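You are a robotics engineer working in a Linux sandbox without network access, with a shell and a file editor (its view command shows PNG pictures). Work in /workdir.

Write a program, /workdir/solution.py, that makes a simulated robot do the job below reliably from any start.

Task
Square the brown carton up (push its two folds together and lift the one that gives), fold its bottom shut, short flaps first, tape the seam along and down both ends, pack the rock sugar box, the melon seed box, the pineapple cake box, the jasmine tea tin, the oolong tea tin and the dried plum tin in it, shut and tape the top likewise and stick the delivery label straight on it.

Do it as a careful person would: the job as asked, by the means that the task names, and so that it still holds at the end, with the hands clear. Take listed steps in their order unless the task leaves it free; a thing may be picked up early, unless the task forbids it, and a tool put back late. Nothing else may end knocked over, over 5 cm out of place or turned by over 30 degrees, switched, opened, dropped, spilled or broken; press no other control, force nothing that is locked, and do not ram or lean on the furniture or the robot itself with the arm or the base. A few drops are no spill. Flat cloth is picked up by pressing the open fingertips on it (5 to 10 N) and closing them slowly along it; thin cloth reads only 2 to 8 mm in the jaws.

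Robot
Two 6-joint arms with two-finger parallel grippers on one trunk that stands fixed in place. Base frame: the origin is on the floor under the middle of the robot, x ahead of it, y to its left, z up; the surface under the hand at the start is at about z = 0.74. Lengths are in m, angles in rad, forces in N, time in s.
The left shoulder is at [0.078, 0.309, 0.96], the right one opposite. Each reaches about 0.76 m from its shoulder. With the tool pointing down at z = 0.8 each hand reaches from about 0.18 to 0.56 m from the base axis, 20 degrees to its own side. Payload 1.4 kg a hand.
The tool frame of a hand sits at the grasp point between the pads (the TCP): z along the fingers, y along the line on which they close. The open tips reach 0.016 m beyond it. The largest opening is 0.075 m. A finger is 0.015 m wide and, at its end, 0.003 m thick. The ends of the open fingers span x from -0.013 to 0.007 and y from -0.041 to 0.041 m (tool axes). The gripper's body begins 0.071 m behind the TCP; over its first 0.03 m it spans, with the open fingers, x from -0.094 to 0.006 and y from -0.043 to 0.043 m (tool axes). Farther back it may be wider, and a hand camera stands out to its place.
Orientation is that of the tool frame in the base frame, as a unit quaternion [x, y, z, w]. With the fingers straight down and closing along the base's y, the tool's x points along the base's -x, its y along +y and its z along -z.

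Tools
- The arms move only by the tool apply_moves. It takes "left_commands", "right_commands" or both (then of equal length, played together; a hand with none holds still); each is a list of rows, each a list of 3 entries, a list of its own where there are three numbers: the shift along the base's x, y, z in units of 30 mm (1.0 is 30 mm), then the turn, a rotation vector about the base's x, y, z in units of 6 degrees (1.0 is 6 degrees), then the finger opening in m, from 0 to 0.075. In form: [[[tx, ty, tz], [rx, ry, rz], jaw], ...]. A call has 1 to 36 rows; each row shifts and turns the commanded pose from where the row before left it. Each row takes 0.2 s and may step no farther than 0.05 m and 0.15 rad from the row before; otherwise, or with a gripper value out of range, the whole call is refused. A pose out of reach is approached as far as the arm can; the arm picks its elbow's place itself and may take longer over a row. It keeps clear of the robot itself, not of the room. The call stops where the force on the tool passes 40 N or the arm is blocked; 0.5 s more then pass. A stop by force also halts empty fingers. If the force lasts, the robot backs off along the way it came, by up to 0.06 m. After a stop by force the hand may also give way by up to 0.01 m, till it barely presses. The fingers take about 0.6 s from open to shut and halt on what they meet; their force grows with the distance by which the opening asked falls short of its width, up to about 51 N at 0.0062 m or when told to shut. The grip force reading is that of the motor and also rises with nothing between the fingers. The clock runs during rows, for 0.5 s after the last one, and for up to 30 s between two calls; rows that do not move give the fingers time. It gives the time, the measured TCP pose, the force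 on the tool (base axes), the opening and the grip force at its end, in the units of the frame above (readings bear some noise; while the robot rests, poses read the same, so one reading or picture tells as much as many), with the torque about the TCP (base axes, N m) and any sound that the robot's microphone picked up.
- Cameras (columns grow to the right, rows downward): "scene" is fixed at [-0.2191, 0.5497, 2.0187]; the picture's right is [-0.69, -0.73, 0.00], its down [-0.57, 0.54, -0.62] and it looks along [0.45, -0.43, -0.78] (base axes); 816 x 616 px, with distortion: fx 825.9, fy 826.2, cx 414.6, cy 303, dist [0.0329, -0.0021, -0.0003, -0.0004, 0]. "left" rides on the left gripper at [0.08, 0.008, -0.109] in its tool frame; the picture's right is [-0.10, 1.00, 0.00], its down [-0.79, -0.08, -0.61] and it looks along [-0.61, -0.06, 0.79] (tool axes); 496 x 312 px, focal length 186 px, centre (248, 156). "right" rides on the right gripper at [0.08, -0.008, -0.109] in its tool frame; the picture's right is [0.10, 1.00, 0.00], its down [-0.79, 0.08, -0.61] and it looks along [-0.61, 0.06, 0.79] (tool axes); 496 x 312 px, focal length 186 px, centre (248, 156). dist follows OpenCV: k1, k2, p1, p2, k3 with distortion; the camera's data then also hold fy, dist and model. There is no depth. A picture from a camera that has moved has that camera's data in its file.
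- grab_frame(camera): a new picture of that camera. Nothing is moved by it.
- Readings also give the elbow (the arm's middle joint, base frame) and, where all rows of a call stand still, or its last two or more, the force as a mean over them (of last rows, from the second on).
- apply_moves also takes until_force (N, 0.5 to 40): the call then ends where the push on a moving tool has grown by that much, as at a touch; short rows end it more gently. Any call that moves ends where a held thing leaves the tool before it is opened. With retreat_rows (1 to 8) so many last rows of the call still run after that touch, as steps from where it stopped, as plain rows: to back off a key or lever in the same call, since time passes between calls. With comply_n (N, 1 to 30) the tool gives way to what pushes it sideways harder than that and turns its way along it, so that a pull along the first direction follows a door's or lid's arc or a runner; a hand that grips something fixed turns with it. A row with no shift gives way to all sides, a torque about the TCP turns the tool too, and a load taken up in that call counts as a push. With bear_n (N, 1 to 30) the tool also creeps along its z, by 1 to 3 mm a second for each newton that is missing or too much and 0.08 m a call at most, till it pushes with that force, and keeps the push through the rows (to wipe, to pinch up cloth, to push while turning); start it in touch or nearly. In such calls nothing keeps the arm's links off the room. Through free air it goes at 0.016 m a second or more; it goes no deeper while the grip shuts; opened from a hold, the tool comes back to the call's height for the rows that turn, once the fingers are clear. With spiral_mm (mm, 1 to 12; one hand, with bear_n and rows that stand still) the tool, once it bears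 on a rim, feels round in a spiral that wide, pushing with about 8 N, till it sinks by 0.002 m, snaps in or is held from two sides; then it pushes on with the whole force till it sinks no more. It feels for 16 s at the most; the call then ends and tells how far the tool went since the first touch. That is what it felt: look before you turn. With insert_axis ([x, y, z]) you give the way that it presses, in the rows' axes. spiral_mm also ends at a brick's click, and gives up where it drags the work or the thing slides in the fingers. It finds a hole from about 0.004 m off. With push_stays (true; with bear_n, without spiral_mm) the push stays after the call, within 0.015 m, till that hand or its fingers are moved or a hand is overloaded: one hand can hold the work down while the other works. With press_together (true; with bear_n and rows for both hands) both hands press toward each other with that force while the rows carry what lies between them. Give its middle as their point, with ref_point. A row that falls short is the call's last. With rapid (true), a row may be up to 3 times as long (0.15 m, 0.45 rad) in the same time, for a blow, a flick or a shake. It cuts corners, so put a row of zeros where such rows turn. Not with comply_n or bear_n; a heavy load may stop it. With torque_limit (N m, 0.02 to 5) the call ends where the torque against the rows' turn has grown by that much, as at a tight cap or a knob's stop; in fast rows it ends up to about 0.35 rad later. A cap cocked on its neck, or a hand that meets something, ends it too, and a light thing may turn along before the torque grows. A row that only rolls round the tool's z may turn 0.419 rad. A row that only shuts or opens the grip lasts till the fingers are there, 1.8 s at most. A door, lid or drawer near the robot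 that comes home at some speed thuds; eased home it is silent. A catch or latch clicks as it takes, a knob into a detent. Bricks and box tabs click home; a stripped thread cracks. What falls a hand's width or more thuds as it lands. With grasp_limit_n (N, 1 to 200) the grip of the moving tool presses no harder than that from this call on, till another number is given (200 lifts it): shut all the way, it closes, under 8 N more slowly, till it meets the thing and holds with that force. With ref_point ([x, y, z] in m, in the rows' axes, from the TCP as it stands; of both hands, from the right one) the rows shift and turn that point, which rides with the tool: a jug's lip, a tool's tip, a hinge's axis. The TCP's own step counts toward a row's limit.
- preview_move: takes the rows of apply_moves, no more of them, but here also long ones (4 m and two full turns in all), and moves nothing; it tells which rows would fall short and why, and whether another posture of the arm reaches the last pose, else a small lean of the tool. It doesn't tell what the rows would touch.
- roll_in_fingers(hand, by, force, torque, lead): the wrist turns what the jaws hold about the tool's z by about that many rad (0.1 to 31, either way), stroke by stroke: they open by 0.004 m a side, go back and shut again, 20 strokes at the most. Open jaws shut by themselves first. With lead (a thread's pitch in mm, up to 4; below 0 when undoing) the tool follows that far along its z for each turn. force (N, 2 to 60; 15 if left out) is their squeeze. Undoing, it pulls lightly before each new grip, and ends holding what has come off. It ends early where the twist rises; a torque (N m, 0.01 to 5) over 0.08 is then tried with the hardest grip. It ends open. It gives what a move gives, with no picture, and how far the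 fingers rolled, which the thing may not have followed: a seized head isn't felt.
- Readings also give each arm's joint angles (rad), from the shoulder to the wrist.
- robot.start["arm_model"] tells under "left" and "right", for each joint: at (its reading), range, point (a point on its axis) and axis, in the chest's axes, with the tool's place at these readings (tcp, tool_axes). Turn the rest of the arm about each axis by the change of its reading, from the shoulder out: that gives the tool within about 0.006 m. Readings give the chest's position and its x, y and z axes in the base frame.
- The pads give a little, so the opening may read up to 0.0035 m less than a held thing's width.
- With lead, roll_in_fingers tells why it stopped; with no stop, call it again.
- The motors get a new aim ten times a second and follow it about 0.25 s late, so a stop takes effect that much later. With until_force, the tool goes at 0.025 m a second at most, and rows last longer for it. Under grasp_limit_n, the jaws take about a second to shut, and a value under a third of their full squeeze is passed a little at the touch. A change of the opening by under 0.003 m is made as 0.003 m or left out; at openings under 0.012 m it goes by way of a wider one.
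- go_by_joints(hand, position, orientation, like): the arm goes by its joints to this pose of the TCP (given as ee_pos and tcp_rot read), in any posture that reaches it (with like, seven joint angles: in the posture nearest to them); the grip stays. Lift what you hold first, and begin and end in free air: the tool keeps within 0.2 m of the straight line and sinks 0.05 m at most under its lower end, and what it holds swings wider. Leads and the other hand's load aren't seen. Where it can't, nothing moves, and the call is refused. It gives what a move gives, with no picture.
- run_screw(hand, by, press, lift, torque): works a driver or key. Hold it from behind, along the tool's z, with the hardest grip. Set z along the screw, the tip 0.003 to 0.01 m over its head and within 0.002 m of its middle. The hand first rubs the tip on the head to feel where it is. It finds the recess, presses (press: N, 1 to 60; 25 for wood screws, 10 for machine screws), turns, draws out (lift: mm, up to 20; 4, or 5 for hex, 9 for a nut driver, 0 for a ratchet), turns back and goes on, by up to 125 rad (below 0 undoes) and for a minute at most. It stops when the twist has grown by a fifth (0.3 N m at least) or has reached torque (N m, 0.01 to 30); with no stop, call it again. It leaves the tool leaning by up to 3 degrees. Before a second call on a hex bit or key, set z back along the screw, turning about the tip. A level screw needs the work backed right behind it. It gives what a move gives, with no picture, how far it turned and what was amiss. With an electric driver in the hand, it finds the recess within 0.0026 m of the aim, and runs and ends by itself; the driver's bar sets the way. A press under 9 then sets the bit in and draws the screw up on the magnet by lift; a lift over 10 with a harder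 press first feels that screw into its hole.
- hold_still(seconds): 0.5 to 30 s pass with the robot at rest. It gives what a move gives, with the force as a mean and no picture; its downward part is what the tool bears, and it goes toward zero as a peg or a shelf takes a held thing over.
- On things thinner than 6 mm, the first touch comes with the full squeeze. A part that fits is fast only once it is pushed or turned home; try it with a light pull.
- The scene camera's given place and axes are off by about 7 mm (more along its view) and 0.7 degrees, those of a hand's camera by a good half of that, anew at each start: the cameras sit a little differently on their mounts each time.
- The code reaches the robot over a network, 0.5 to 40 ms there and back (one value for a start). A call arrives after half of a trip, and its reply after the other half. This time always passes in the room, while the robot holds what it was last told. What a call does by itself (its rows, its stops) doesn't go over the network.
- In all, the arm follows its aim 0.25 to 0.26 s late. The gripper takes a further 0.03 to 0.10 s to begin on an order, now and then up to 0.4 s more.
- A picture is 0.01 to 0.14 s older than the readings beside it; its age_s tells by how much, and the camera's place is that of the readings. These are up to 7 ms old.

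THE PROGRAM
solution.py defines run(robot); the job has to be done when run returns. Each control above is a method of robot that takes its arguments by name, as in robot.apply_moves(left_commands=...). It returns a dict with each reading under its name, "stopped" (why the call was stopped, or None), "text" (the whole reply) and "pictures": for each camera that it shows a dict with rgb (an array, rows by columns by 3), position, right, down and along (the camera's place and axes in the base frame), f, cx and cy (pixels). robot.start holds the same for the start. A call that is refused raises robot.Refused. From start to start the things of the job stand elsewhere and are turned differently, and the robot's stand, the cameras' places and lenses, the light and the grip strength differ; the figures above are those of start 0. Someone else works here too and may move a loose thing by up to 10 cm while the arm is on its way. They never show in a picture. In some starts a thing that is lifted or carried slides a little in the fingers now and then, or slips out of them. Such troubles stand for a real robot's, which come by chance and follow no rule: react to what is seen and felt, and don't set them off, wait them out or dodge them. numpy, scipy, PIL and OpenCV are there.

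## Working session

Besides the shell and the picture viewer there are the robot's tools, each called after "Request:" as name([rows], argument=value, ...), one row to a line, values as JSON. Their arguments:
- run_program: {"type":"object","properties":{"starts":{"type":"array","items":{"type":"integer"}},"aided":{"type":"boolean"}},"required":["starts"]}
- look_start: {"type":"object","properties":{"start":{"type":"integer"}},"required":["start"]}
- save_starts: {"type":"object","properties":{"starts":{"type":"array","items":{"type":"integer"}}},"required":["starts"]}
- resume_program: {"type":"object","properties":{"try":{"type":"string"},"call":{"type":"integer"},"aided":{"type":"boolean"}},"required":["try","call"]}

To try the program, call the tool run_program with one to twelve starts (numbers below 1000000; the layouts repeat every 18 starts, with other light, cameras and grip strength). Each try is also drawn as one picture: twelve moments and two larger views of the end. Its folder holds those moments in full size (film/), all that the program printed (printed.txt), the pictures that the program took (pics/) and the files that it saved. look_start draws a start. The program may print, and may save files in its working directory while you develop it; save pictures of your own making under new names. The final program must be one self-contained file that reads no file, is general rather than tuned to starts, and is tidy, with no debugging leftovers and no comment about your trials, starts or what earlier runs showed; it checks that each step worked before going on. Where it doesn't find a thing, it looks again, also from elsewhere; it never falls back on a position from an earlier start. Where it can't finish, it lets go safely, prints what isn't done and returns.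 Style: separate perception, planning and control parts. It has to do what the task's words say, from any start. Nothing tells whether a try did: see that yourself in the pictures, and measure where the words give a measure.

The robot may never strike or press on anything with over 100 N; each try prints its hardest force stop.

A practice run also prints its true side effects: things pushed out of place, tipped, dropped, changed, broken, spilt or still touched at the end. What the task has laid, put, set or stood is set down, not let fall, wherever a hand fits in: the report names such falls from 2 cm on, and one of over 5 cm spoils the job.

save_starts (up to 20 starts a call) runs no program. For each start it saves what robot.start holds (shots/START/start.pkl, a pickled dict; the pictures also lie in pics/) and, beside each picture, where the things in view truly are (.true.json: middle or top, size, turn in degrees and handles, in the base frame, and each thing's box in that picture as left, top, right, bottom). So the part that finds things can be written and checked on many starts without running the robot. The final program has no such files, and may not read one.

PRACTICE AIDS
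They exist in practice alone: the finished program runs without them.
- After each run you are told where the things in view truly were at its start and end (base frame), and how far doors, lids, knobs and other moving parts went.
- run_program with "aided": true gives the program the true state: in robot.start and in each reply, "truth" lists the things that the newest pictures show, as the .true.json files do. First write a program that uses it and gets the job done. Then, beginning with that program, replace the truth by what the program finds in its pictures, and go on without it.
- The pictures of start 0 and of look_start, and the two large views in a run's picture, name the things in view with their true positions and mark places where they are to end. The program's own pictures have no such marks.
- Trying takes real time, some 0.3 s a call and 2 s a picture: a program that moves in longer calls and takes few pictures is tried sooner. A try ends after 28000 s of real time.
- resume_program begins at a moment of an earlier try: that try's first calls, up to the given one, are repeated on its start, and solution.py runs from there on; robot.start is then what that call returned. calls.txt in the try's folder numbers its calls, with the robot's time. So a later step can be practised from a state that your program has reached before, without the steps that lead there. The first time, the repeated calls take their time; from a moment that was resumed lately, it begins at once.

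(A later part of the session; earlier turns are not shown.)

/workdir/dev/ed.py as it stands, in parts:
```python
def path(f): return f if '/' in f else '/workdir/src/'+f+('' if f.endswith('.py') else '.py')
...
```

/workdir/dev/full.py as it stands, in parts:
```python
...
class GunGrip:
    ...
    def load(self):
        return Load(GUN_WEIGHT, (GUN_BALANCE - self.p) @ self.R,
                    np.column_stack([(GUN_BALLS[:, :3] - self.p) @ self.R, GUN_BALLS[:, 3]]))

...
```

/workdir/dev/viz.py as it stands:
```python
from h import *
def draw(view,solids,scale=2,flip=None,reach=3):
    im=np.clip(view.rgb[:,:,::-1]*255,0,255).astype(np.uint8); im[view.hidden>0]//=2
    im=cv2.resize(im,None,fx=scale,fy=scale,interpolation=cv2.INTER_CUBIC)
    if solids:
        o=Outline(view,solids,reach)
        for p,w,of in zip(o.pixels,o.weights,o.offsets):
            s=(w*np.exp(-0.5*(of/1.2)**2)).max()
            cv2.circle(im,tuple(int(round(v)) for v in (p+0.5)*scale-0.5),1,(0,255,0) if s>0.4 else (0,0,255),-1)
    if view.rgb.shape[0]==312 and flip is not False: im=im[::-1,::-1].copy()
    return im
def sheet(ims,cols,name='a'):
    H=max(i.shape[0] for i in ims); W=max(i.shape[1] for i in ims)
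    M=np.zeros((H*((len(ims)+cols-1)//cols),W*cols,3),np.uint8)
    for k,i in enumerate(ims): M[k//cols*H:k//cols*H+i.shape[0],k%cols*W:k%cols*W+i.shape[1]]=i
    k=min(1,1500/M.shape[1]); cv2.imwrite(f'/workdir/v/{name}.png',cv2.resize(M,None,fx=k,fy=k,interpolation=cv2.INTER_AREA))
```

Request:
run_program(starts=[109,110,111,112,113,114,115,116,117,118,119,120])

```text
start 109: the program ran to its end; ended at 1899 s after 852 calls; force stops 0; side effects: none; picture: runs/133_start109/film.png
truly, at the start (base frame, m): brown carton middle [0.411, -0.16, 0.742], turned -114.0 degrees; rock sugar box middle [0.599, 0.136, 0.758], turned -101.0 degrees; brown carton inside top [0.371, -0.141, 0.818], turned -114.0 degrees; melon seed box middle [0.479, 0.181, 0.759], turned 26.0 degrees; pineapple cake box middle [0.694, 0.06, 0.755], turned 163.0 degrees; jasmine tea tin middle [0.327, 0.125, 0.76], turned 53.0 degrees; oolong tea tin middle [0.43, 0.081, 0.76], turned -174.0 degrees; dried plum tin middle [0.57, 0.036, 0.757], turned 80.0 degrees; delivery label middle [0.633, -0.088, 0.815], turned -98.0 degrees; brown carton back bottom flap middle [0.269, -0.261, 0.751], turned to 0.0 degrees (shut 90.0, open 0.0); brown carton back wall middle [0.351, -0.297, 0.751], turned to 178.0 degrees (shut 90.0, open 0.0); brown carton front bottom flap middle [0.33, -0.124, 0.742], turned to 0.0 degrees (shut 90.0, open 0.0); brown carton left bottom flap middle [0.348, -0.093, 0.748], turned to 0.0 degrees (shut 90.0, open 0.0); brown carton left wall middle [0.426, -0.127, 0.748], turned to 2.0 degrees (shut 90.0, open 0.0); brown carton back top flap middle [0.432, -0.333, 0.751], turned to 0.0 degrees (shut 90.0, open 0.0); brown carton front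 top flap middle [0.493, -0.196, 0.742], turned to 0.0 degrees (shut 90.0, open 0.0)
truly, at the end (base frame, m): brown carton middle [0.431, 0.023, 0.792], turned -119.0 degrees; brown carton inside top [0.364, 0.06, 0.748], turned -119.0 degrees; delivery label middle [0.396, 0.048, 0.845], turned -28.0 degrees; brown carton left top flap middle [0.399, 0.124, 0.839], turned to 90.0 degrees (shut 90.0, open 0.0)
truly, parts that move: brown carton back bottom flap turns from 90 (shut) to 0 (open) degrees: 0 at the start, -0.2 to 90.3 on the way, 90 at the end; brown carton back wall turns from 90 (shut) to 0 (open) degrees: 178 at the start, 45 to 178 on the way, 90.3 at the end; brown carton front bottom flap turns from 90 (shut) to 0 (open) degrees: 0 at the start, -2.3 to 90.3 on the way, 90 at the end; brown carton left bottom flap turns from 90 (shut) to 0 (open) degrees: 0 at the start, 0 to 158.2 on the way, 91.8 at the end; brown carton left wall turns from 90 (shut) to 0 (open) degrees: 2 at the start, 2 to 96.7 on the way, 89.7 at the end; brown carton back top flap turns from 90 (shut) to 0 (open) degrees: 0 at the start, -2.1 to 90.2 on the way, 89.8 at the end; brown carton front top flap turns from 90 (shut) to 0 (open) degrees: 0 at the start, -2.1 to 90.3 on the way, 90.1 at the end; brown carton left top flap turns from 90 (shut) to 0 (open) degrees: 0 at the start, -0.9 to 150.1 on the way, 90 at the end
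Trying again: stopped in row 1 (right hand): the held thing left the tool.

start 110: the program ran to its end; ended at 1972 s after 910 calls; force stops 0; side effects: none; picture: runs/133_start110/film.png
truly, at the start (base frame, m): brown carton middle [0.414, -0.255, 0.742], turned -70.0 degrees; rock sugar box middle [0.398, 0.015, 0.758], turned 84.0 degrees; brown carton inside top [0.372, -0.271, 0.818], turned -70.0 degrees; melon seed box middle [0.569, -0.056, 0.759], turned -124.0 degrees; pineapple cake box middle [0.7, -0.083, 0.755], turned -158.0 degrees; jasmine tea tin middle [0.486, 0.099, 0.76], turned -179.0 degrees; oolong tea tin middle [0.661, 0.047, 0.76], turned 134.0 degrees; dried plum tin middle [0.457, -0.059, 0.757], turned 82.0 degrees; delivery label middle [0.649, -0.212, 0.815], turned -95.0 degrees; brown carton left bottom flap middle [0.322, -0.252, 0.748], turned to 0.0 degrees (shut 90.0, open 0.0); brown carton front bottom flap middle [0.331, -0.286, 0.742], turned to 0.0 degrees (shut 90.0, open 0.0); brown carton left wall middle [0.402, -0.223, 0.748], turned to 2.0 degrees (shut 90.0, open 0.0); brown carton back bottom flap middle [0.383, -0.427, 0.751], turned to 0.0 degrees (shut 90.0, open 0.0); brown carton left top flap middle [0.482, -0.193, 0.748], turned to 0.0 degrees (shut 90.0, open 0.0); brown carton front top flap middle [0.497, -0.225, 0.742], turned to 0.0 degrees (shut 90.0, open 0.0); brown carton back wall middle [0.466, -0.396, 0.751], turned to 178.0 degrees (shut 90.0, open 0.0)
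truly, at the end (base frame, m): brown carton middle [0.46, -0.021, 0.792], turned -117.0 degrees; brown carton inside top [0.392, 0.013, 0.748], turned -117.0 degrees; delivery label middle [0.425, -0.005, 0.845], turned -27.0 degrees
truly, parts that move: brown carton left bottom flap turns from 90 (shut) to 0 (open) degrees: 0 at the start, 0 to 151.6 on the way, 89.7 at the end; brown carton front bottom flap turns from 90 (shut) to 0 (open) degrees: 0 at the start, -2.3 to 90.4 on the way, 90 at the end; brown carton left wall turns from 90 (shut) to 0 (open) degrees: 2 at the start, 2 to 135 on the way, 90.2 at the end; brown carton back bottom flap turns from 90 (shut) to 0 (open) degrees: 0 at the start, -0.1 to 90.4 on the way, 90 at the end; brown carton left top flap turns from 90 (shut) to 0 (open) degrees: 0 at the start, -1.5 to 154.3 on the way, 92.3 at the end; brown carton front top flap turns from 90 (shut) to 0 (open) degrees: 0 at the start, -1.1 to 90.3 on the way, 90.2 at the end; brown carton back wall turns from 90 (shut) to 0 (open) degrees: 178 at the start, 45 to 178 on the way, 89.8 at the end; brown carton back top flap turns from 90 (shut) to 0 (open) degrees: 0 at the start, -2.3 to 90.3 on the way, 89.8 at the end

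start 111: the program ran to its end; ended at 2308 s after 1163 calls; force stops 1, the hardest at 40 N; side effects: none; picture: runs/133_start111/film.png
truly, at the start (base frame, m): brown carton middle [0.397, -0.243, 0.742], turned -83.0 degrees; rock sugar box middle [0.328, 0.072, 0.758], turned -166.0 degrees; brown carton inside top [0.353, -0.249, 0.818], turned -83.0 degrees; melon seed box middle [0.606, 0.113, 0.759], turned 10.0 degrees; pineapple cake box middle [0.278, 0.156, 0.755], turned 96.0 degrees; jasmine tea tin middle [0.472, 0.11, 0.76], turned -86.0 degrees; oolong tea tin middle [0.4, -0.057, 0.76], turned 161.0 degrees; dried plum tin middle [0.507, 0.021, 0.757], turned -114.0 degrees; delivery label middle [0.669, -0.084, 0.815], turned -70.0 degrees; brown carton left bottom flap middle [0.308, -0.219, 0.748], turned to 0.0 degrees (shut 90.0, open 0.0); brown carton front bottom flap middle [0.309, -0.254, 0.742], turned to 0.0 degrees (shut 90.0, open 0.0); brown carton left wall middle [0.392, -0.209, 0.748], turned to 2.0 degrees (shut 90.0, open 0.0); brown carton back bottom flap middle [0.327, -0.403, 0.751], turned to 0.0 degrees (shut 90.0, open 0.0); brown carton left top flap middle [0.477, -0.198, 0.748], turned to 0.0 degrees (shut 90.0, open 0.0); brown carton back wall middle [0.415, -0.392, 0.751], turned to 178.0 degrees (shut 90.0, open 0.0); brown carton front top flap middle [0.485, -0.233, 0.742], turned to 0.0 degrees (shut 90.0, open 0.0)
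truly, at the end (base frame, m): brown carton middle [0.463, -0.017, 0.792], turned -117.0 degrees; delivery label middle [0.42, 0.01, 0.845], turned -28.0 degrees
truly, parts that move: brown carton left bottom flap turns from 90 (shut) to 0 (open) degrees: 0 at the start, 0 to 159.5 on the way, 92.5 at the end; brown carton front bottom flap turns from 90 (shut) to 0 (open) degrees: 0 at the start, -3 to 90.4 on the way, 90 at the end; brown carton left wall turns from 90 (shut) to 0 (open) degrees: 2 at the start, 2 to 135 on the way, 90 at the end; brown carton back bottom flap turns from 90 (shut) to 0 (open) degrees: 0 at the start, 0 to 90.3 on the way, 90 at the end; brown carton left top flap turns from 90 (shut) to 0 (open) degrees: 0 at the start, -1.5 to 158.6 on the way, 95.3 at the end; brown carton back wall turns from 90 (shut) to 0 (open) degrees: 178 at the start, 45 to 178 on the way, 90 at the end; brown carton front top flap turns from 90 (shut) to 0 (open) degrees: 0 at the start, -1.1 to 90.3 on the way, 90.1 at the end; brown carton right bottom flap turns from 90 (shut) to 0 (open) degrees: -0 at the start, -0 to 145.1 on the way, 89.7 at the end
Trying again: stopped in row 9 (left hand): the force on the tool passed its limit at 40 N (the readings are from after the stop).
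Trying again: the carton has not given.
Trying again: the left hand is not where it should be.
Trying again: the pineapple cake box is not to be seen.
Trying again: the right flap has sprung back.
Trying again: the right flap has sprung back.
Trying again: the right flap has sprung back.
Trying again: the left hand is not where it should be.

start 112: the program ran to its end; ended at 1930 s after 957 calls; force stops 0; side effects: none; picture: runs/133_start112/film.png
truly, at the start (base frame, m): brown carton middle [0.473, -0.29, 0.742], turned -68.0 degrees; rock sugar box middle [0.53, -0.104, 0.758], turned 82.0 degrees; brown carton inside top [0.432, -0.307, 0.818], turned -68.0 degrees; melon seed box middle [0.686, -0.004, 0.759], turned -68.0 degrees; pineapple cake box middle [0.425, 0.086, 0.755], turned -134.0 degrees; jasmine tea tin middle [0.319, 0.011, 0.76], turned -159.0 degrees; oolong tea tin middle [0.546, -0.012, 0.76], turned 4.0 degrees; dried plum tin middle [0.396, -0.085, 0.757], turned -101.0 degrees; delivery label middle [0.657, -0.183, 0.815], turned -69.0 degrees; brown carton left bottom flap middle [0.381, -0.289, 0.748], turned to 0.0 degrees (shut 90.0, open 0.0); brown carton front bottom flap middle [0.391, -0.323, 0.742], turned to 0.0 degrees (shut 90.0, open 0.0); brown carton left wall middle [0.46, -0.258, 0.748], turned to 2.0 degrees (shut 90.0, open 0.0); brown carton back bottom flap middle [0.447, -0.462, 0.751], turned to 0.0 degrees (shut 90.0, open 0.0); brown carton left top flap middle [0.539, -0.226, 0.748], turned to 0.0 degrees (shut 90.0, open 0.0); brown carton front top flap middle [0.556, -0.257, 0.742], turned to 0.0 degrees (shut 90.0, open 0.0); brown carton back wall middle [0.529, -0.429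, 0.751], turned to 178.0 degrees (shut 90.0, open 0.0)
truly, at the end (base frame, m): brown carton middle [0.46, -0.031, 0.792], turned -118.0 degrees; brown carton inside top [0.392, 0.005, 0.748], turned -118.0 degrees; delivery label middle [0.417, -0.003, 0.845], turned -27.0 degrees
truly, parts that move: brown carton left bottom flap turns from 90 (shut) to 0 (open) degrees: 0 at the start, 0 to 156.6 on the way, 90.5 at the end; brown carton front bottom flap turns from 90 (shut) to 0 (open) degrees: 0 at the start, -2.2 to 90.3 on the way, 90 at the end; brown carton left wall turns from 90 (shut) to 0 (open) degrees: 2 at the start, 2 to 135 on the way, 89.9 at the end; brown carton back bottom flap turns from 90 (shut) to 0 (open) degrees: 0 at the start, 0 to 90.3 on the way, 90 at the end; brown carton left top flap turns from 90 (shut) to 0 (open) degrees: 0 at the start, -1.4 to 157.7 on the way, 94.2 at the end; brown carton front top flap turns from 90 (shut) to 0 (open) degrees: 0 at the start, -1.3 to 90.3 on the way, 90.1 at the end; brown carton back wall turns from 90 (shut) to 0 (open) degrees: 178 at the start, 45 to 178 on the way, 90.1 at the end; brown carton back top flap turns from 90 (shut) to 0 (open) degrees: 0 at the start, -2.3 to 90.3 on the way, 89.9 at the end
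Trying again: the carton has not given.

start 113: the program ran to its end; ended at 1757 s after 873 calls; force stops 0; side effects: none; picture: runs/133_start113/film.png
truly, at the start (base frame, m): brown carton middle [0.442, -0.226, 0.742], turned -98.0 degrees; rock sugar box middle [0.34, 0.131, 0.758], turned 131.0 degrees; brown carton inside top [0.398, -0.22, 0.818], turned -98.0 degrees; melon seed box middle [0.671, 0.105, 0.759], turned 12.0 degrees; pineapple cake box middle [0.577, -0.005, 0.755], turned -168.0 degrees; jasmine tea tin middle [0.458, 0.103, 0.76], turned -96.0 degrees; oolong tea tin middle [0.459, -0.027, 0.76], turned 47.0 degrees; dried plum tin middle [0.367, 0.01, 0.757], turned -178.0 degrees; delivery label middle [0.679, -0.152, 0.815], turned -82.0 degrees; brown carton left bottom flap middle [0.363, -0.18, 0.748], turned to 0.0 degrees (shut 90.0, open 0.0); brown carton front bottom flap middle [0.354, -0.214, 0.742], turned to 0.0 degrees (shut 90.0, open 0.0); brown carton left wall middle [0.447, -0.191, 0.748], turned to 2.0 degrees (shut 90.0, open 0.0); brown carton back bottom flap middle [0.333, -0.362, 0.751], turned to 0.0 degrees (shut 90.0, open 0.0); brown carton back wall middle [0.421, -0.375, 0.751], turned to 178.0 degrees (shut 90.0, open 0.0); brown carton left top flap middle [0.531, -0.203, 0.748], turned to 0.0 degrees (shut 90.0, open 0.0); brown carton front top flap middle [0.53, -0.239, 0.742], turned to 0.0 degrees (shut 90.0, open 0.0)
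truly, at the end (base frame, m): brown carton middle [0.465, -0.025, 0.792], turned -118.0 degrees; pineapple cake box middle [0.339, -0.037, 0.802], turned 142.0 degrees; delivery label middle [0.426, -0.002, 0.845], turned -27.0 degrees
truly, parts that move: brown carton left bottom flap turns from 90 (shut) to 0 (open) degrees: 0 at the start, 0 to 149.5 on the way, 89.7 at the end; brown carton front bottom flap turns from 90 (shut) to 0 (open) degrees: 0 at the start, -2.4 to 90.3 on the way, 90 at the end; brown carton left wall turns from 90 (shut) to 0 (open) degrees: 2 at the start, 2 to 135 on the way, 91.1 at the end; brown carton back bottom flap turns from 90 (shut) to 0 (open) degrees: 0 at the start, 0 to 90.3 on the way, 90 at the end; brown carton back wall turns from 90 (shut) to 0 (open) degrees: 178 at the start, 45 to 178 on the way, 88.9 at the end; brown carton left top flap turns from 90 (shut) to 0 (open) degrees: 0 at the start, -1.5 to 151.2 on the way, 90.3 at the end; brown carton front top flap turns from 90 (shut) to 0 (open) degrees: 0 at the start, -1.8 to 90.3 on the way, 90.1 at the end; brown carton right bottom flap turns from 90 (shut) to 0 (open) degrees: -0 at the start, -0 to 147 on the way, 89.7 at the end

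start 114: the program ran to its end; ended at 2034 s after 963 calls; force stops 0; side effects: none; picture: runs/133_start114/film.png
truly, at the start (base frame, m): brown carton middle [0.45, -0.204, 0.742], turned -71.0 degrees; rock sugar box middle [0.365, 0.138, 0.758], turned -10.0 degrees; brown carton inside top [0.408, -0.219, 0.818], turned -71.0 degrees; melon seed box middle [0.485, 0.147, 0.759], turned 136.0 degrees; pineapple cake box middle [0.649, 0.108, 0.755], turned -103.0 degrees; jasmine tea tin middle [0.415, 0.011, 0.76], turned 158.0 degrees; oolong tea tin middle [0.76, 0.069, 0.76], turned -36.0 degrees; dried plum tin middle [0.538, -0.003, 0.757], turned 33.0 degrees; delivery label middle [0.656, -0.058, 0.815], turned -97.0 degrees; brown carton left bottom flap middle [0.358, -0.198, 0.748], turned to 0.0 degrees (shut 90.0, open 0.0); brown carton front bottom flap middle [0.366, -0.233, 0.742], turned to 0.0 degrees (shut 90.0, open 0.0); brown carton left wall middle [0.439, -0.171, 0.748], turned to 2.0 degrees (shut 90.0, open 0.0); brown carton left top flap middle [0.519, -0.144, 0.748], turned to 0.0 degrees (shut 90.0, open 0.0); brown carton front top flap middle [0.534, -0.176, 0.742], turned to 0.0 degrees (shut 90.0, open 0.0); brown carton back bottom flap middle [0.414, -0.375, 0.751], turned to 0.0 degrees (shut 90.0, open 0.0); brown carton back wall middle [0.498, -0.346, 0.751], turned to 178.0 degrees (shut 90.0, open 0.0)
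truly, at the end (base frame, m): brown carton middle [0.447, 0.037, 0.792], turned -117.0 degrees; delivery label middle [0.405, 0.057, 0.845], turned -27.0 degrees; brown carton left top flap middle [0.412, 0.138, 0.837], turned to 93.3 degrees (shut 90.0, open 0.0); brown carton back top flap middle [0.344, 0.09, 0.843], turned to 89.9 degrees (shut 90.0, open 0.0); brown carton left wall middle [0.43, 0.172, 0.792], turned to 90.0 degrees (shut 90.0, open 0.0)
truly, parts that move: brown carton left bottom flap turns from 90 (shut) to 0 (open) degrees: 0 at the start, 0 to 151.9 on the way, 89.7 at the end; brown carton front bottom flap turns from 90 (shut) to 0 (open) degrees: 0 at the start, -3.8 to 90.3 on the way, 90 at the end; brown carton left wall turns from 90 (shut) to 0 (open) degrees: 2 at the start, 2 to 102.5 on the way, 90 at the end; brown carton left top flap turns from 90 (shut) to 0 (open) degrees: 0 at the start, -1.3 to 155.9 on the way, 93.3 at the end; brown carton front top flap turns from 90 (shut) to 0 (open) degrees: 0 at the start, -1 to 90.3 on the way, 90.2 at the end; brown carton back bottom flap turns from 90 (shut) to 0 (open) degrees: 0 at the start, 0 to 90.3 on the way, 90 at the end; brown carton back wall turns from 90 (shut) to 0 (open) degrees: 178 at the start, 45 to 178 on the way, 90 at the end; brown carton back top flap turns from 90 (shut) to 0 (open) degrees: 0 at the start, -2.3 to 90.3 on the way, 89.9 at the end
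Trying again: the right hand is not where it should be.
Trying again: stopped in row 5 (right hand): the held thing left the tool.
Trying again: the left hand is not where it should be.

start 115: the program ran to its end; ended at 2139 s after 963 calls; force stops 0; side effects: none; picture: runs/133_start115/film.png
truly, at the start (base frame, m): brown carton middle [0.395, -0.25, 0.742], turned -53.0 degrees; rock sugar box middle [0.37, -0.022, 0.758], turned -61.0 degrees; brown carton inside top [0.359, -0.277, 0.818], turned -53.0 degrees; melon seed box middle [0.412, 0.076, 0.759], turned 80.0 degrees; pineapple cake box middle [0.662, 0.066, 0.755], turned -30.0 degrees; jasmine tea tin middle [0.476, -0.026, 0.76], turned -159.0 degrees; oolong tea tin middle [0.632, -0.03, 0.76], turned 165.0 degrees; dried plum tin middle [0.524, 0.093, 0.757], turned -80.0 degrees; delivery label middle [0.644, -0.188, 0.815], turned -77.0 degrees; brown carton left bottom flap middle [0.306, -0.273, 0.748], turned to 0.0 degrees (shut 90.0, open 0.0); brown carton front bottom flap middle [0.324, -0.304, 0.742], turned to 0.0 degrees (shut 90.0, open 0.0); brown carton left wall middle [0.374, -0.222, 0.748], turned to 2.0 degrees (shut 90.0, open 0.0); brown carton left top flap middle [0.441, -0.171, 0.748], turned to 0.0 degrees (shut 90.0, open 0.0); brown carton front top flap middle [0.466, -0.197, 0.742], turned to 0.0 degrees (shut 90.0, open 0.0); brown carton back bottom flap middle [0.414, -0.423, 0.751], turned to 0.0 degrees (shut 90.0, open 0.0); brown carton back wall middle [0.485, -0.37, 0.751], turned to 178.0 degrees (shut 90.0, open 0.0)
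truly, at the end (base frame, m): brown carton middle [0.458, -0.029, 0.792], turned -120.0 degrees; pineapple cake box middle [0.328, -0.041, 0.802], turned 141.0 degrees; delivery label middle [0.421, 0.0, 0.845], turned -30.0 degrees
truly, parts that move: brown carton left bottom flap turns from 90 (shut) to 0 (open) degrees: 0 at the start, 0 to 153.6 on the way, 89.7 at the end; brown carton front bottom flap turns from 90 (shut) to 0 (open) degrees: 0 at the start, -3.1 to 90.4 on the way, 90 at the end; brown carton left wall turns from 90 (shut) to 0 (open) degrees: 2 at the start, 2 to 135 on the way, 90.1 at the end; brown carton left top flap turns from 90 (shut) to 0 (open) degrees: 0 at the start, -0.7 to 158.9 on the way, 95.1 at the end; brown carton front top flap turns from 90 (shut) to 0 (open) degrees: 0 at the start, -1.7 to 90.3 on the way, 90.2 at the end; brown carton back bottom flap turns from 90 (shut) to 0 (open) degrees: 0 at the start, 0 to 90.3 on the way, 90 at the end; brown carton back wall turns from 90 (shut) to 0 (open) degrees: 178 at the start, 45 to 178 on the way, 89.9 at the end; brown carton back top flap turns from 90 (shut) to 0 (open) degrees: -0 at the start, -2.2 to 90.3 on the way, 90 at the end
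Trying again: stopped in row 4 (left hand): the arm was blocked.
Trying again: stopped in row 4 (left hand): the arm was blocked.

start 116: the program ran to its end; ended at 1935 s after 884 calls; force stops 0; side effects: none; picture: runs/133_start116/film.png
truly, at the start (base frame, m): brown carton middle [0.462, -0.264, 0.742], turned -76.0 degrees; rock sugar box middle [0.32, 0.11, 0.758], turned 168.0 degrees; brown carton inside top [0.419, -0.275, 0.818], turned -76.0 degrees; melon seed box middle [0.404, 0.101, 0.759], turned 29.0 degrees; pineapple cake box middle [0.562, -0.066, 0.755], turned -32.0 degrees; jasmine tea tin middle [0.327, -0.097, 0.76], turned -24.0 degrees; oolong tea tin middle [0.43, -0.012, 0.76], turned 105.0 degrees; dried plum tin middle [0.616, 0.062, 0.757], turned 104.0 degrees; delivery label middle [0.668, -0.194, 0.815], turned -121.0 degrees; brown carton left bottom flap middle [0.371, -0.25, 0.748], turned to 0.0 degrees (shut 90.0, open 0.0); brown carton front bottom flap middle [0.376, -0.285, 0.742], turned to 0.0 degrees (shut 90.0, open 0.0); brown carton left wall middle [0.453, -0.23, 0.748], turned to 2.0 degrees (shut 90.0, open 0.0); brown carton back bottom flap middle [0.413, -0.431, 0.751], turned to 0.0 degrees (shut 90.0, open 0.0); brown carton back wall middle [0.499, -0.409, 0.751], turned to 178.0 degrees (shut 90.0, open 0.0); brown carton left top flap middle [0.536, -0.209, 0.748], turned to 0.0 degrees (shut 90.0, open 0.0); brown carton front top flap middle [0.548, -0.242, 0.742], turned to 0.0 degrees (shut 90.0, open 0.0)
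truly, at the end (base frame, m): brown carton middle [0.462, -0.027, 0.792], turned -117.0 degrees; brown carton inside top [0.393, 0.008, 0.748], turned -117.0 degrees; pineapple cake box middle [0.336, -0.042, 0.802], turned -36.0 degrees; delivery label middle [0.423, 0.0, 0.845], turned -27.0 degrees
truly, parts that move: brown carton left bottom flap turns from 90 (shut) to 0 (open) degrees: 0 at the start, 0 to 152.5 on the way, 89.7 at the end; brown carton front bottom flap turns from 90 (shut) to 0 (open) degrees: 0 at the start, -3 to 90.3 on the way, 90 at the end; brown carton left wall turns from 90 (shut) to 0 (open) degrees: 2 at the start, 2 to 97.6 on the way, 91.2 at the end; brown carton back bottom flap turns from 90 (shut) to 0 (open) degrees: 0 at the start, 0 to 90.2 on the way, 90 at the end; brown carton back wall turns from 90 (shut) to 0 (open) degrees: 178 at the start, 45 to 178 on the way, 88.8 at the end; brown carton left top flap turns from 90 (shut) to 0 (open) degrees: 0 at the start, -1.4 to 148.8 on the way, 89.8 at the end; brown carton front top flap turns from 90 (shut) to 0 (open) degrees: 0 at the start, -1.4 to 90.3 on the way, 90.1 at the end; brown carton back top flap turns from 90 (shut) to 0 (open) degrees: 0 at the start, -2.5 to 90.3 on the way, 89.9 at the end

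start 117: the program ran to its end; ended at 1911 s after 895 calls; force stops 0; side effects: none; picture: runs/133_start117/film.png
truly, at the start (base frame, m): brown carton middle [0.438, -0.205, 0.742], turned -92.0 degrees; rock sugar box middle [0.369, 0.158, 0.758], turned 89.0 degrees; brown carton inside top [0.394, -0.203, 0.818], turned -92.0 degrees; melon seed box middle [0.369, -0.014, 0.759], turned 85.0 degrees; pineapple cake box middle [0.613, 0.055, 0.755], turned 53.0 degrees; jasmine tea tin middle [0.488, 0.055, 0.76], turned -156.0 degrees; oolong tea tin middle [0.712, -0.004, 0.76], turned -34.0 degrees; dried plum tin middle [0.511, -0.03, 0.757], turned -9.0 degrees; delivery label middle [0.653, -0.222, 0.815], turned -92.0 degrees; brown carton left bottom flap middle [0.355, -0.166, 0.748], turned to 0.0 degrees (shut 90.0, open 0.0); brown carton front bottom flap middle [0.349, -0.201, 0.742], turned to 0.0 degrees (shut 90.0, open 0.0); brown carton left wall middle [0.44, -0.169, 0.748], turned to 2.0 degrees (shut 90.0, open 0.0); brown carton back bottom flap middle [0.343, -0.351, 0.751], turned to 0.0 degrees (shut 90.0, open 0.0); brown carton back wall middle [0.432, -0.354, 0.751], turned to 178.0 degrees (shut 90.0, open 0.0); brown carton left top flap middle [0.524, -0.173, 0.748], turned to 0.0 degrees (shut 90.0, open 0.0); brown carton front top flap middle [0.527, -0.208, 0.742], turned to 0.0 degrees (shut 90.0, open 0.0)
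truly, at the end (base frame, m): brown carton middle [0.459, -0.024, 0.792], turned -118.0 degrees; oolong tea tin middle [0.332, -0.031, 0.802], turned -141.0 degrees; delivery label middle [0.422, -0.005, 0.845], turned -28.0 degrees
truly, parts that move: brown carton left bottom flap turns from 90 (shut) to 0 (open) degrees: 0 at the start, 0 to 152.2 on the way, 89.7 at the end; brown carton front bottom flap turns from 90 (shut) to 0 (open) degrees: 0 at the start, -2.4 to 90.4 on the way, 90 at the end; brown carton left wall turns from 90 (shut) to 0 (open) degrees: 2 at the start, 2 to 135 on the way, 89.4 at the end; brown carton back bottom flap turns from 90 (shut) to 0 (open) degrees: 0 at the start, -0.2 to 90.3 on the way, 90 at the end; brown carton back wall turns from 90 (shut) to 0 (open) degrees: 178 at the start, 45 to 178 on the way, 90.6 at the end; brown carton left top flap turns from 90 (shut) to 0 (open) degrees: 0 at the start, -1.5 to 155.5 on the way, 93 at the end; brown carton front top flap turns from 90 (shut) to 0 (open) degrees: 0 at the start, -1.3 to 90.3 on the way, 90.1 at the end; brown carton back top flap turns from 90 (shut) to 0 (open) degrees: 0 at the start, -1.8 to 90.3 on the way, 89.8 at the end
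Trying again: stopped in row 7 (right hand): the held thing left the tool.

start 118: the program ran to its end; ended at 1561 s after 710 calls; force stops 0; side effects: tp sugar on the floor; tp sugar was dropped, not set down; rock sugar box was let fall 100 cm into its place; picture: runs/133_start118/film.png
truly, at the start (base frame, m): brown carton middle [0.299, -0.045, 0.742], turned -90.0 degrees; rock sugar box middle [0.21, 0.305, 0.758], turned -28.0 degrees; brown carton inside top [0.254, -0.045, 0.818], turned -90.0 degrees; melon seed box middle [0.551, 0.267, 0.759], turned 110.0 degrees; pineapple cake box middle [0.225, 0.179, 0.755], turned -103.0 degrees; jasmine tea tin middle [0.527, 0.153, 0.76], turned -40.0 degrees; oolong tea tin middle [0.426, 0.13, 0.76], turned -121.0 degrees; dried plum tin middle [0.421, 0.281, 0.757], turned 50.0 degrees; delivery label middle [0.529, 0.01, 0.815], turned -90.0 degrees; brown carton left wall middle [0.299, -0.01, 0.748], turned to 2.0 degrees (shut 90.0, open 0.0); brown carton left bottom flap middle [0.214, -0.01, 0.748], turned to 0.0 degrees (shut 90.0, open 0.0); brown carton front bottom flap middle [0.21, -0.045, 0.742], turned to 0.0 degrees (shut 90.0, open 0.0); brown carton back wall middle [0.299, -0.195, 0.751], turned to 178.0 degrees (shut 90.0, open 0.0); brown carton back bottom flap middle [0.21, -0.195, 0.751], turned to 0.0 degrees (shut 90.0, open 0.0); brown carton left top flap middle [0.384, -0.01, 0.748], turned to 0.0 degrees (shut 90.0, open 0.0); brown carton front top flap middle [0.388, -0.045, 0.742], turned to 0.0 degrees (shut 90.0, open 0.0)
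truly, at the end (base frame, m): brown carton middle [0.426, -0.122, 0.792], turned -12.0 degrees; brown carton inside top [0.41, -0.197, 0.748], turned -12.0 degrees; melon seed box middle [0.551, 0.267, 0.759], turned 110.0 degrees; pineapple cake box middle [0.225, 0.179, 0.755], turned -103.0 degrees; jasmine tea tin middle [0.466, -0.239, 0.767], turned -76.0 degrees; oolong tea tin middle [0.483, -0.174, 0.767], turned -127.0 degrees; dried plum tin middle [0.421, 0.281, 0.757], turned 50.0 degrees; delivery label middle [0.529, 0.01, 0.815], turned -90.0 degrees; long post middle [0.319, -0.671, 0.827], turned 90.0 degrees; brown carton back top flap middle [0.394, -0.271, 0.881], turned to 1.0 degrees (shut 90.0, open 0.0); red tape gun middle [0.326, -0.444, 0.769], turned 17.0 degrees; long post middle [0.369, -0.671, 0.827], turned 90.0 degrees; copper valve needle middle [0.269, -0.719, 0.805], turned 90.0 degrees; long post middle [0.419, -0.671, 0.827], turned 90.0 degrees; brown carton left top flap middle [0.301, -0.173, 0.877], turned to -0.0 degrees (shut 90.0, open 0.0); short post middle [0.319, -0.719, 0.791], turned 90.0 degrees
truly, parts that move: brown carton left wall turns from 90 (shut) to 0 (open) degrees: 2 at the start, 2 to 135 on the way, 90 at the end; brown carton left bottom flap turns from 90 (shut) to 0 (open) degrees: 0 at the start, 0 to 159.5 on the way, 92.9 at the end; brown carton front bottom flap turns from 90 (shut) to 0 (open) degrees: 0 at the start, -2.5 to 90.3 on the way, 90.1 at the end; brown carton back wall turns from 90 (shut) to 0 (open) degrees: 178 at the start, 45 to 178 on the way, 90 at the end; brown carton back bottom flap turns from 90 (shut) to 0 (open) degrees: 0 at the start, 0 to 90.3 on the way,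 90 at the end; brown carton left top flap turns from 90 (shut) to 0 (open) degrees: 0 at the start, 0 to 0 on the way, -0 at the end; brown carton front top flap turns from 90 (shut) to 0 (open) degrees: 0 at the start, -1.2 to 1.4 on the way, 0.3 at the end; brown carton back top flap turns from 90 (shut) to 0 (open) degrees: 0 at the start, 0 to 1.1 on the way, 1 at the end
Trying again: the rock sugar box is not between the fingers, which are 0.073 m apart.
Trying again: the rock sugar box is not to be seen.
Trying again: the rock sugar box is not to be seen.
Trying again: the rock sugar box is not to be seen.
Trying again: the rock sugar box is not to be seen.
Trying again: the rock sugar box is not to be seen.
Stopped: the rock sugar box is not to be seen. Not done: pack the goods, fold the short top flaps, shut and tape the top, put the tape gun back, stick the label on.

start 119: the program ran to its end; ended at 2326 s after 1019 calls; force stops 0; side effects: none; picture: runs/133_start119/film.png
truly, at the start (base frame, m): rock sugar box middle [0.285, 0.217, 0.758], turned 1.0 degrees; brown carton inside top [0.343, -0.172, 0.818], turned -104.0 degrees; melon seed box middle [0.474, 0.027, 0.759], turned 14.0 degrees; pineapple cake box middle [0.512, 0.194, 0.755], turned -158.0 degrees; jasmine tea tin middle [0.353, 0.089, 0.76], turned 28.0 degrees; oolong tea tin middle [0.66, 0.014, 0.76], turned -2.0 degrees; dried plum tin middle [0.558, 0.087, 0.757], turned -28.0 degrees; delivery label middle [0.579, -0.09, 0.815], turned -90.0 degrees; brown carton front bottom flap middle [0.3, -0.161, 0.742], turned to 0.0 degrees (shut 90.0, open 0.0); brown carton left bottom flap middle [0.312, -0.128, 0.748], turned to 0.0 degrees (shut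 90.0, open 0.0); brown carton left wall middle [0.395, -0.149, 0.748], turned to 2.0 degrees (shut 90.0, open 0.0); brown carton back wall middle [0.35, -0.328, 0.751], turned to 178.0 degrees (shut 90.0, open 0.0); brown carton back bottom flap middle [0.264, -0.307, 0.751], turned to 0.0 degrees (shut 90.0, open 0.0); brown carton front top flap middle [0.472, -0.204, 0.742], turned to 0.0 degrees (shut 90.0, open 0.0); brown carton left top flap middle [0.477, -0.169, 0.748], turned to 0.0 degrees (shut 90.0, open 0.0); brown carton back top flap middle [0.436, -0.35, 0.751], turned to 0.0 degrees (shut 90.0, open 0.0)
truly, at the end (base frame, m): brown carton middle [0.569, 0.081, 0.792], turned -117.0 degrees; oolong tea tin middle [0.439, 0.07, 0.801], turned -102.0 degrees; delivery label middle [0.469, 0.127, 0.845], turned -27.0 degrees; red tape gun middle [0.381, -0.552, 0.769], turned 6.0 degrees
truly, parts that move: brown carton front bottom flap turns from 90 (shut) to 0 (open) degrees: 0 at the start, -3.4 to 90.3 on the way, 90 at the end; brown carton left bottom flap turns from 90 (shut) to 0 (open) degrees: 0 at the start, 0 to 150 on the way, 89.7 at the end; brown carton left wall turns from 90 (shut) to 0 (open) degrees: 2 at the start, 2 to 101.9 on the way, 90 at the end; brown carton back wall turns from 90 (shut) to 0 (open) degrees: 178 at the start, 45 to 178 on the way, 90 at the end; brown carton back bottom flap turns from 90 (shut) to 0 (open) degrees: 0 at the start, 0 to 90.3 on the way, 90 at the end; brown carton front top flap turns from 90 (shut) to 0 (open) degrees: 0 at the start, -1 to 90.3 on the way, 90.1 at the end; brown carton left top flap turns from 90 (shut) to 0 (open) degrees: 0 at the start, -1.5 to 151.6 on the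 way, 90.7 at the end; brown carton back top flap turns from 90 (shut) to 0 (open) degrees: 0 at the start, -2 to 90.3 on the way, 89.9 at the end
Trying again: the right hand is not where it should be.
Trying again: the tape does not come off the roll.
Trying again: stopped in row 36 (right hand): the held thing left the tool.
Trying again: stopped in row 15 (right hand): the held thing left the tool.
Trying again: stopped in row 7 (right hand): the held thing left the tool.
Trying again: stopped in row 7 (left hand): the held thing left the tool.

start 120: the program ran to its end; ended at 2118 s after 1016 calls; force stops 1, the hardest at 45 N; side effects: none; picture: runs/133_start120/film.png
truly, at the start (base frame, m): brown carton middle [0.5, -0.048, 0.742], turned -85.0 degrees; rock sugar box middle [0.392, 0.275, 0.758], turned 57.0 degrees; brown carton inside top [0.455, -0.052, 0.818], turned -85.0 degrees; melon seed box middle [0.502, 0.233, 0.759], turned 36.0 degrees; pineapple cake box middle [0.499, 0.132, 0.755], turned -41.0 degrees; jasmine tea tin middle [0.632, 0.176, 0.76], turned -52.0 degrees; oolong tea tin middle [0.77, 0.181, 0.76], turned 44.0 degrees; dried plum tin middle [0.687, 0.26, 0.757], turned -84.0 degrees; delivery label middle [0.74, 0.022, 0.815], turned -88.0 degrees; brown carton front bottom flap middle [0.411, -0.055, 0.742], turned to 0.0 degrees (shut 90.0, open 0.0); brown carton left bottom flap middle [0.412, -0.02, 0.748], turned to 0.0 degrees (shut 90.0, open 0.0); brown carton back bottom flap middle [0.423, -0.205, 0.751], turned to 0.0 degrees (shut 90.0, open 0.0); brown carton left wall middle [0.497, -0.013, 0.748], turned to 2.0 degrees (shut 90.0, open 0.0); brown carton back wall middle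 [0.512, -0.198, 0.751], turned to 178.0 degrees (shut 90.0, open 0.0); brown carton left top flap middle [0.582, -0.007, 0.748], turned to 0.0 degrees (shut 90.0, open 0.0); brown carton front top flap middle [0.588, -0.041, 0.742], turned to 0.0 degrees (shut 90.0, open 0.0)
truly, at the end (base frame, m): brown carton middle [0.51, -0.026, 0.792], turned -116.0 degrees; dried plum tin middle [0.378, -0.051, 0.804], turned 148.0 degrees; delivery label middle [0.416, 0.019, 0.845], turned -27.0 degrees
truly, parts that move: brown carton front bottom flap turns from 90 (shut) to 0 (open) degrees: 0 at the start, -0.9 to 90.3 on the way, 90 at the end; brown carton left bottom flap turns from 90 (shut) to 0 (open) degrees: 0 at the start, 0 to 150.6 on the way, 89.7 at the end; brown carton back bottom flap turns from 90 (shut) to 0 (open) degrees: 0 at the start, -0.8 to 90.3 on the way, 90 at the end; brown carton left wall turns from 90 (shut) to 0 (open) degrees: 2 at the start, 2 to 95.6 on the way, 90 at the end; brown carton back wall turns from 90 (shut) to 0 (open) degrees: 178 at the start, 45 to 178 on the way, 90 at the end; brown carton left top flap turns from 90 (shut) to 0 (open) degrees: 0 at the start, -1.5 to 156.2 on the way, 93.6 at the end; brown carton front top flap turns from 90 (shut) to 0 (open) degrees: 0 at the start, -2.4 to 90.3 on the way, 90 at the end; brown carton back top flap turns from 90 (shut) to 0 (open) degrees: 0 at the start, -2.8 to 90.3 on the way, 90 at the end
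Trying again: the carton has not given.
Trying again: stopped in row 1 (left hand): the force on the tool passed its limit at 45 N (the readings are from after the stop).
Trying again: stopped in row 5 (right hand): the held thing left the tool.
```

```bash
cd /workdir; ls runs/133_start109 runs/133_start109/film; ls runs/133_start109/pics | tail -8; cat dev/ze.py | head -30; cat dev/pic.py
```

```text
runs/133_start109:
calls.txt
film
film.png
pics
printed.txt
solution.py

runs/133_start109/film:
00_0s.png
01_286s.png
02_767s.png
03_945s.png
04_1050s.png
05_1161s.png
06_1475s.png
07_1622s.png
08_1680s.png
09_1707s.png
10_1857s.png
11_1899s.png
875_scene.json
875_scene.png
884_right.json
884_right.png
885_scene.json
885_scene.png
887_scene.json
887_scene.png
"""zoom on the end walls: ze.py RUN [RUN..]: rectified best view of each end and the top"""
from viz import *
def rect(v,c,k):
    out=(c.along,-c.along)[k]; side=np.cross(Z,out)
    u,z=np.meshgrid(np.arange(-0.08,0.08,0.0008),np.arange(0.006,-0.1,-0.0008))
    P=c.top()+(HALF_LENGTH+BOARD/2)*out+u.reshape(-1,1)*side+z.reshape(-1,1)*Z
    px=v.project(P).astype(np.float32).reshape(*u.shape,2)
    im=cv2.remap(v.rgb,px[...,0],px[...,1],cv2.INTER_CUBIC); im=im/max(1e-3,np.percentile(im,85))*0.7
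    im=np.clip(im[:,:,::-1]*255,0,255).astype(np.uint8).copy()
    for d in range(0,100,10): cv2.line(im,(0,int((6+d)/0.8)),(5,int((6+d)/0.8)),(0,255,255))
    return im
if __name__=='__main__':
    ims=[]
    for run in sys.argv[1:]:
        for n,cam,v,th,T in views(run):
            c=th.get('carton')
            if not isinstance(c,Carton) or c.lying or not c.is_shut(): continue
            for k,(spots,out) in enumerate(c.tape_spots()[1:]):
                if unit(v.position-spots[2])@out>0.4 and v.shows(spots).all():
                    im=rect(v,c,k); cv2.putText(im,f"{run[-2:]} {n} {'RL'[k]} {tape_shown(v,c,spots,out).astype(int)}",(8,128),0,0.4,(0,255,255)); ims.append(im)
    sheet(ims,7); print(len(ims))
"""pic.py RUN call... : the pictures grabbed at these calls"""
import sys,glob,cv2,numpy as np,os
r='/workdir/runs/'+sys.argv[1]
calls=[int(l.split()[0]) for l in open(r+'/calls.txt') if 'grab_frame' in l]
fs=sorted(glob.glob(r+'/pics/*.png'),key=lambda f:int(os.path.basename(f).split('_')[0])); fs=[f for f in fs if not os.path.basename(f).startswith('000')]
print(len(calls),len(fs)); ims=[]
for c in sys.argv[2:]:
    f=fs[np.argmin(np.abs(np.array(calls)-int(c)))]; im=cv2.imread(f)
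    im=cv2.resize(im[100:500,90:726],(496,312),interpolation=cv2.INTER_AREA) if 'scene' in f else im[::-1,::-1].copy()
    cv2.putText(im,c+' '+os.path.basename(f),(3,14),0,0.45,(0,255,255)); ims.append(im)
ims+=[ims[0]*0]*(-len(ims)%3)
cv2.imwrite('/workdir/v/a.png',np.vstack([np.hstack(ims[i:i+3]) for i in range(0,len(ims),3)]))
```

```bash
cd /workdir; cat > dev/ends.py <<'E'
"""ends.py RUN starts: the large end views + last right-hand picture"""
import sys,glob,cv2,numpy as np,json,os
ims=[]
for s in sys.argv[2:]:
    r=f'/workdir/runs/{sys.argv[1]}_start{s}'
    num=lambda f:int(os.path.basename(f).split('_')[0])
    f=sorted(glob.glob(r+'/pics/*_scene.png'),key=num)[-1]; j=json.load(open(f[:-3]+'json')); im=cv2.imread(f)
    p=np.array([0.44,-0.02,0.8])-j['position']; u=int(j['cx']+j['f']*(p@j['right'])/(p@j['along'])); v=int(j['cy']+j['f']*(p@j['down'])/(p@j['along']))
    a=cv2.resize(np.pad(im,((200,200),(200,200),(0,0)))[v+200-115:v+200+115,u+200-115:u+200+115],(240,240),interpolation=cv2.INTER_CUBIC)
    h=cv2.imread(sorted(glob.glob(r+'/pics/*_right.png'),key=num)[-1])[::-1,::-1]
    b=cv2.resize(h[:,80:416],(258,240))
    x=np.hstack([a,b]); x=np.clip(x*(150/np.percentile(x,70)),0,255).astype(np.uint8); cv2.putText(x,s,(3,16),0,0.6,(0,255,255),2); ims.append(x)
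ims+=[ims[0]*0]*(-len(ims)%3)
cv2.imwrite('/workdir/v/a.png',np.vstack([np.hstack(ims[i:i+3]) for i in range(0,len(ims),3)]))
E
python3 dev/ends.py 133 109 110 111 112 113 114 115 116 117 119 120
```

```text
(no output)
```

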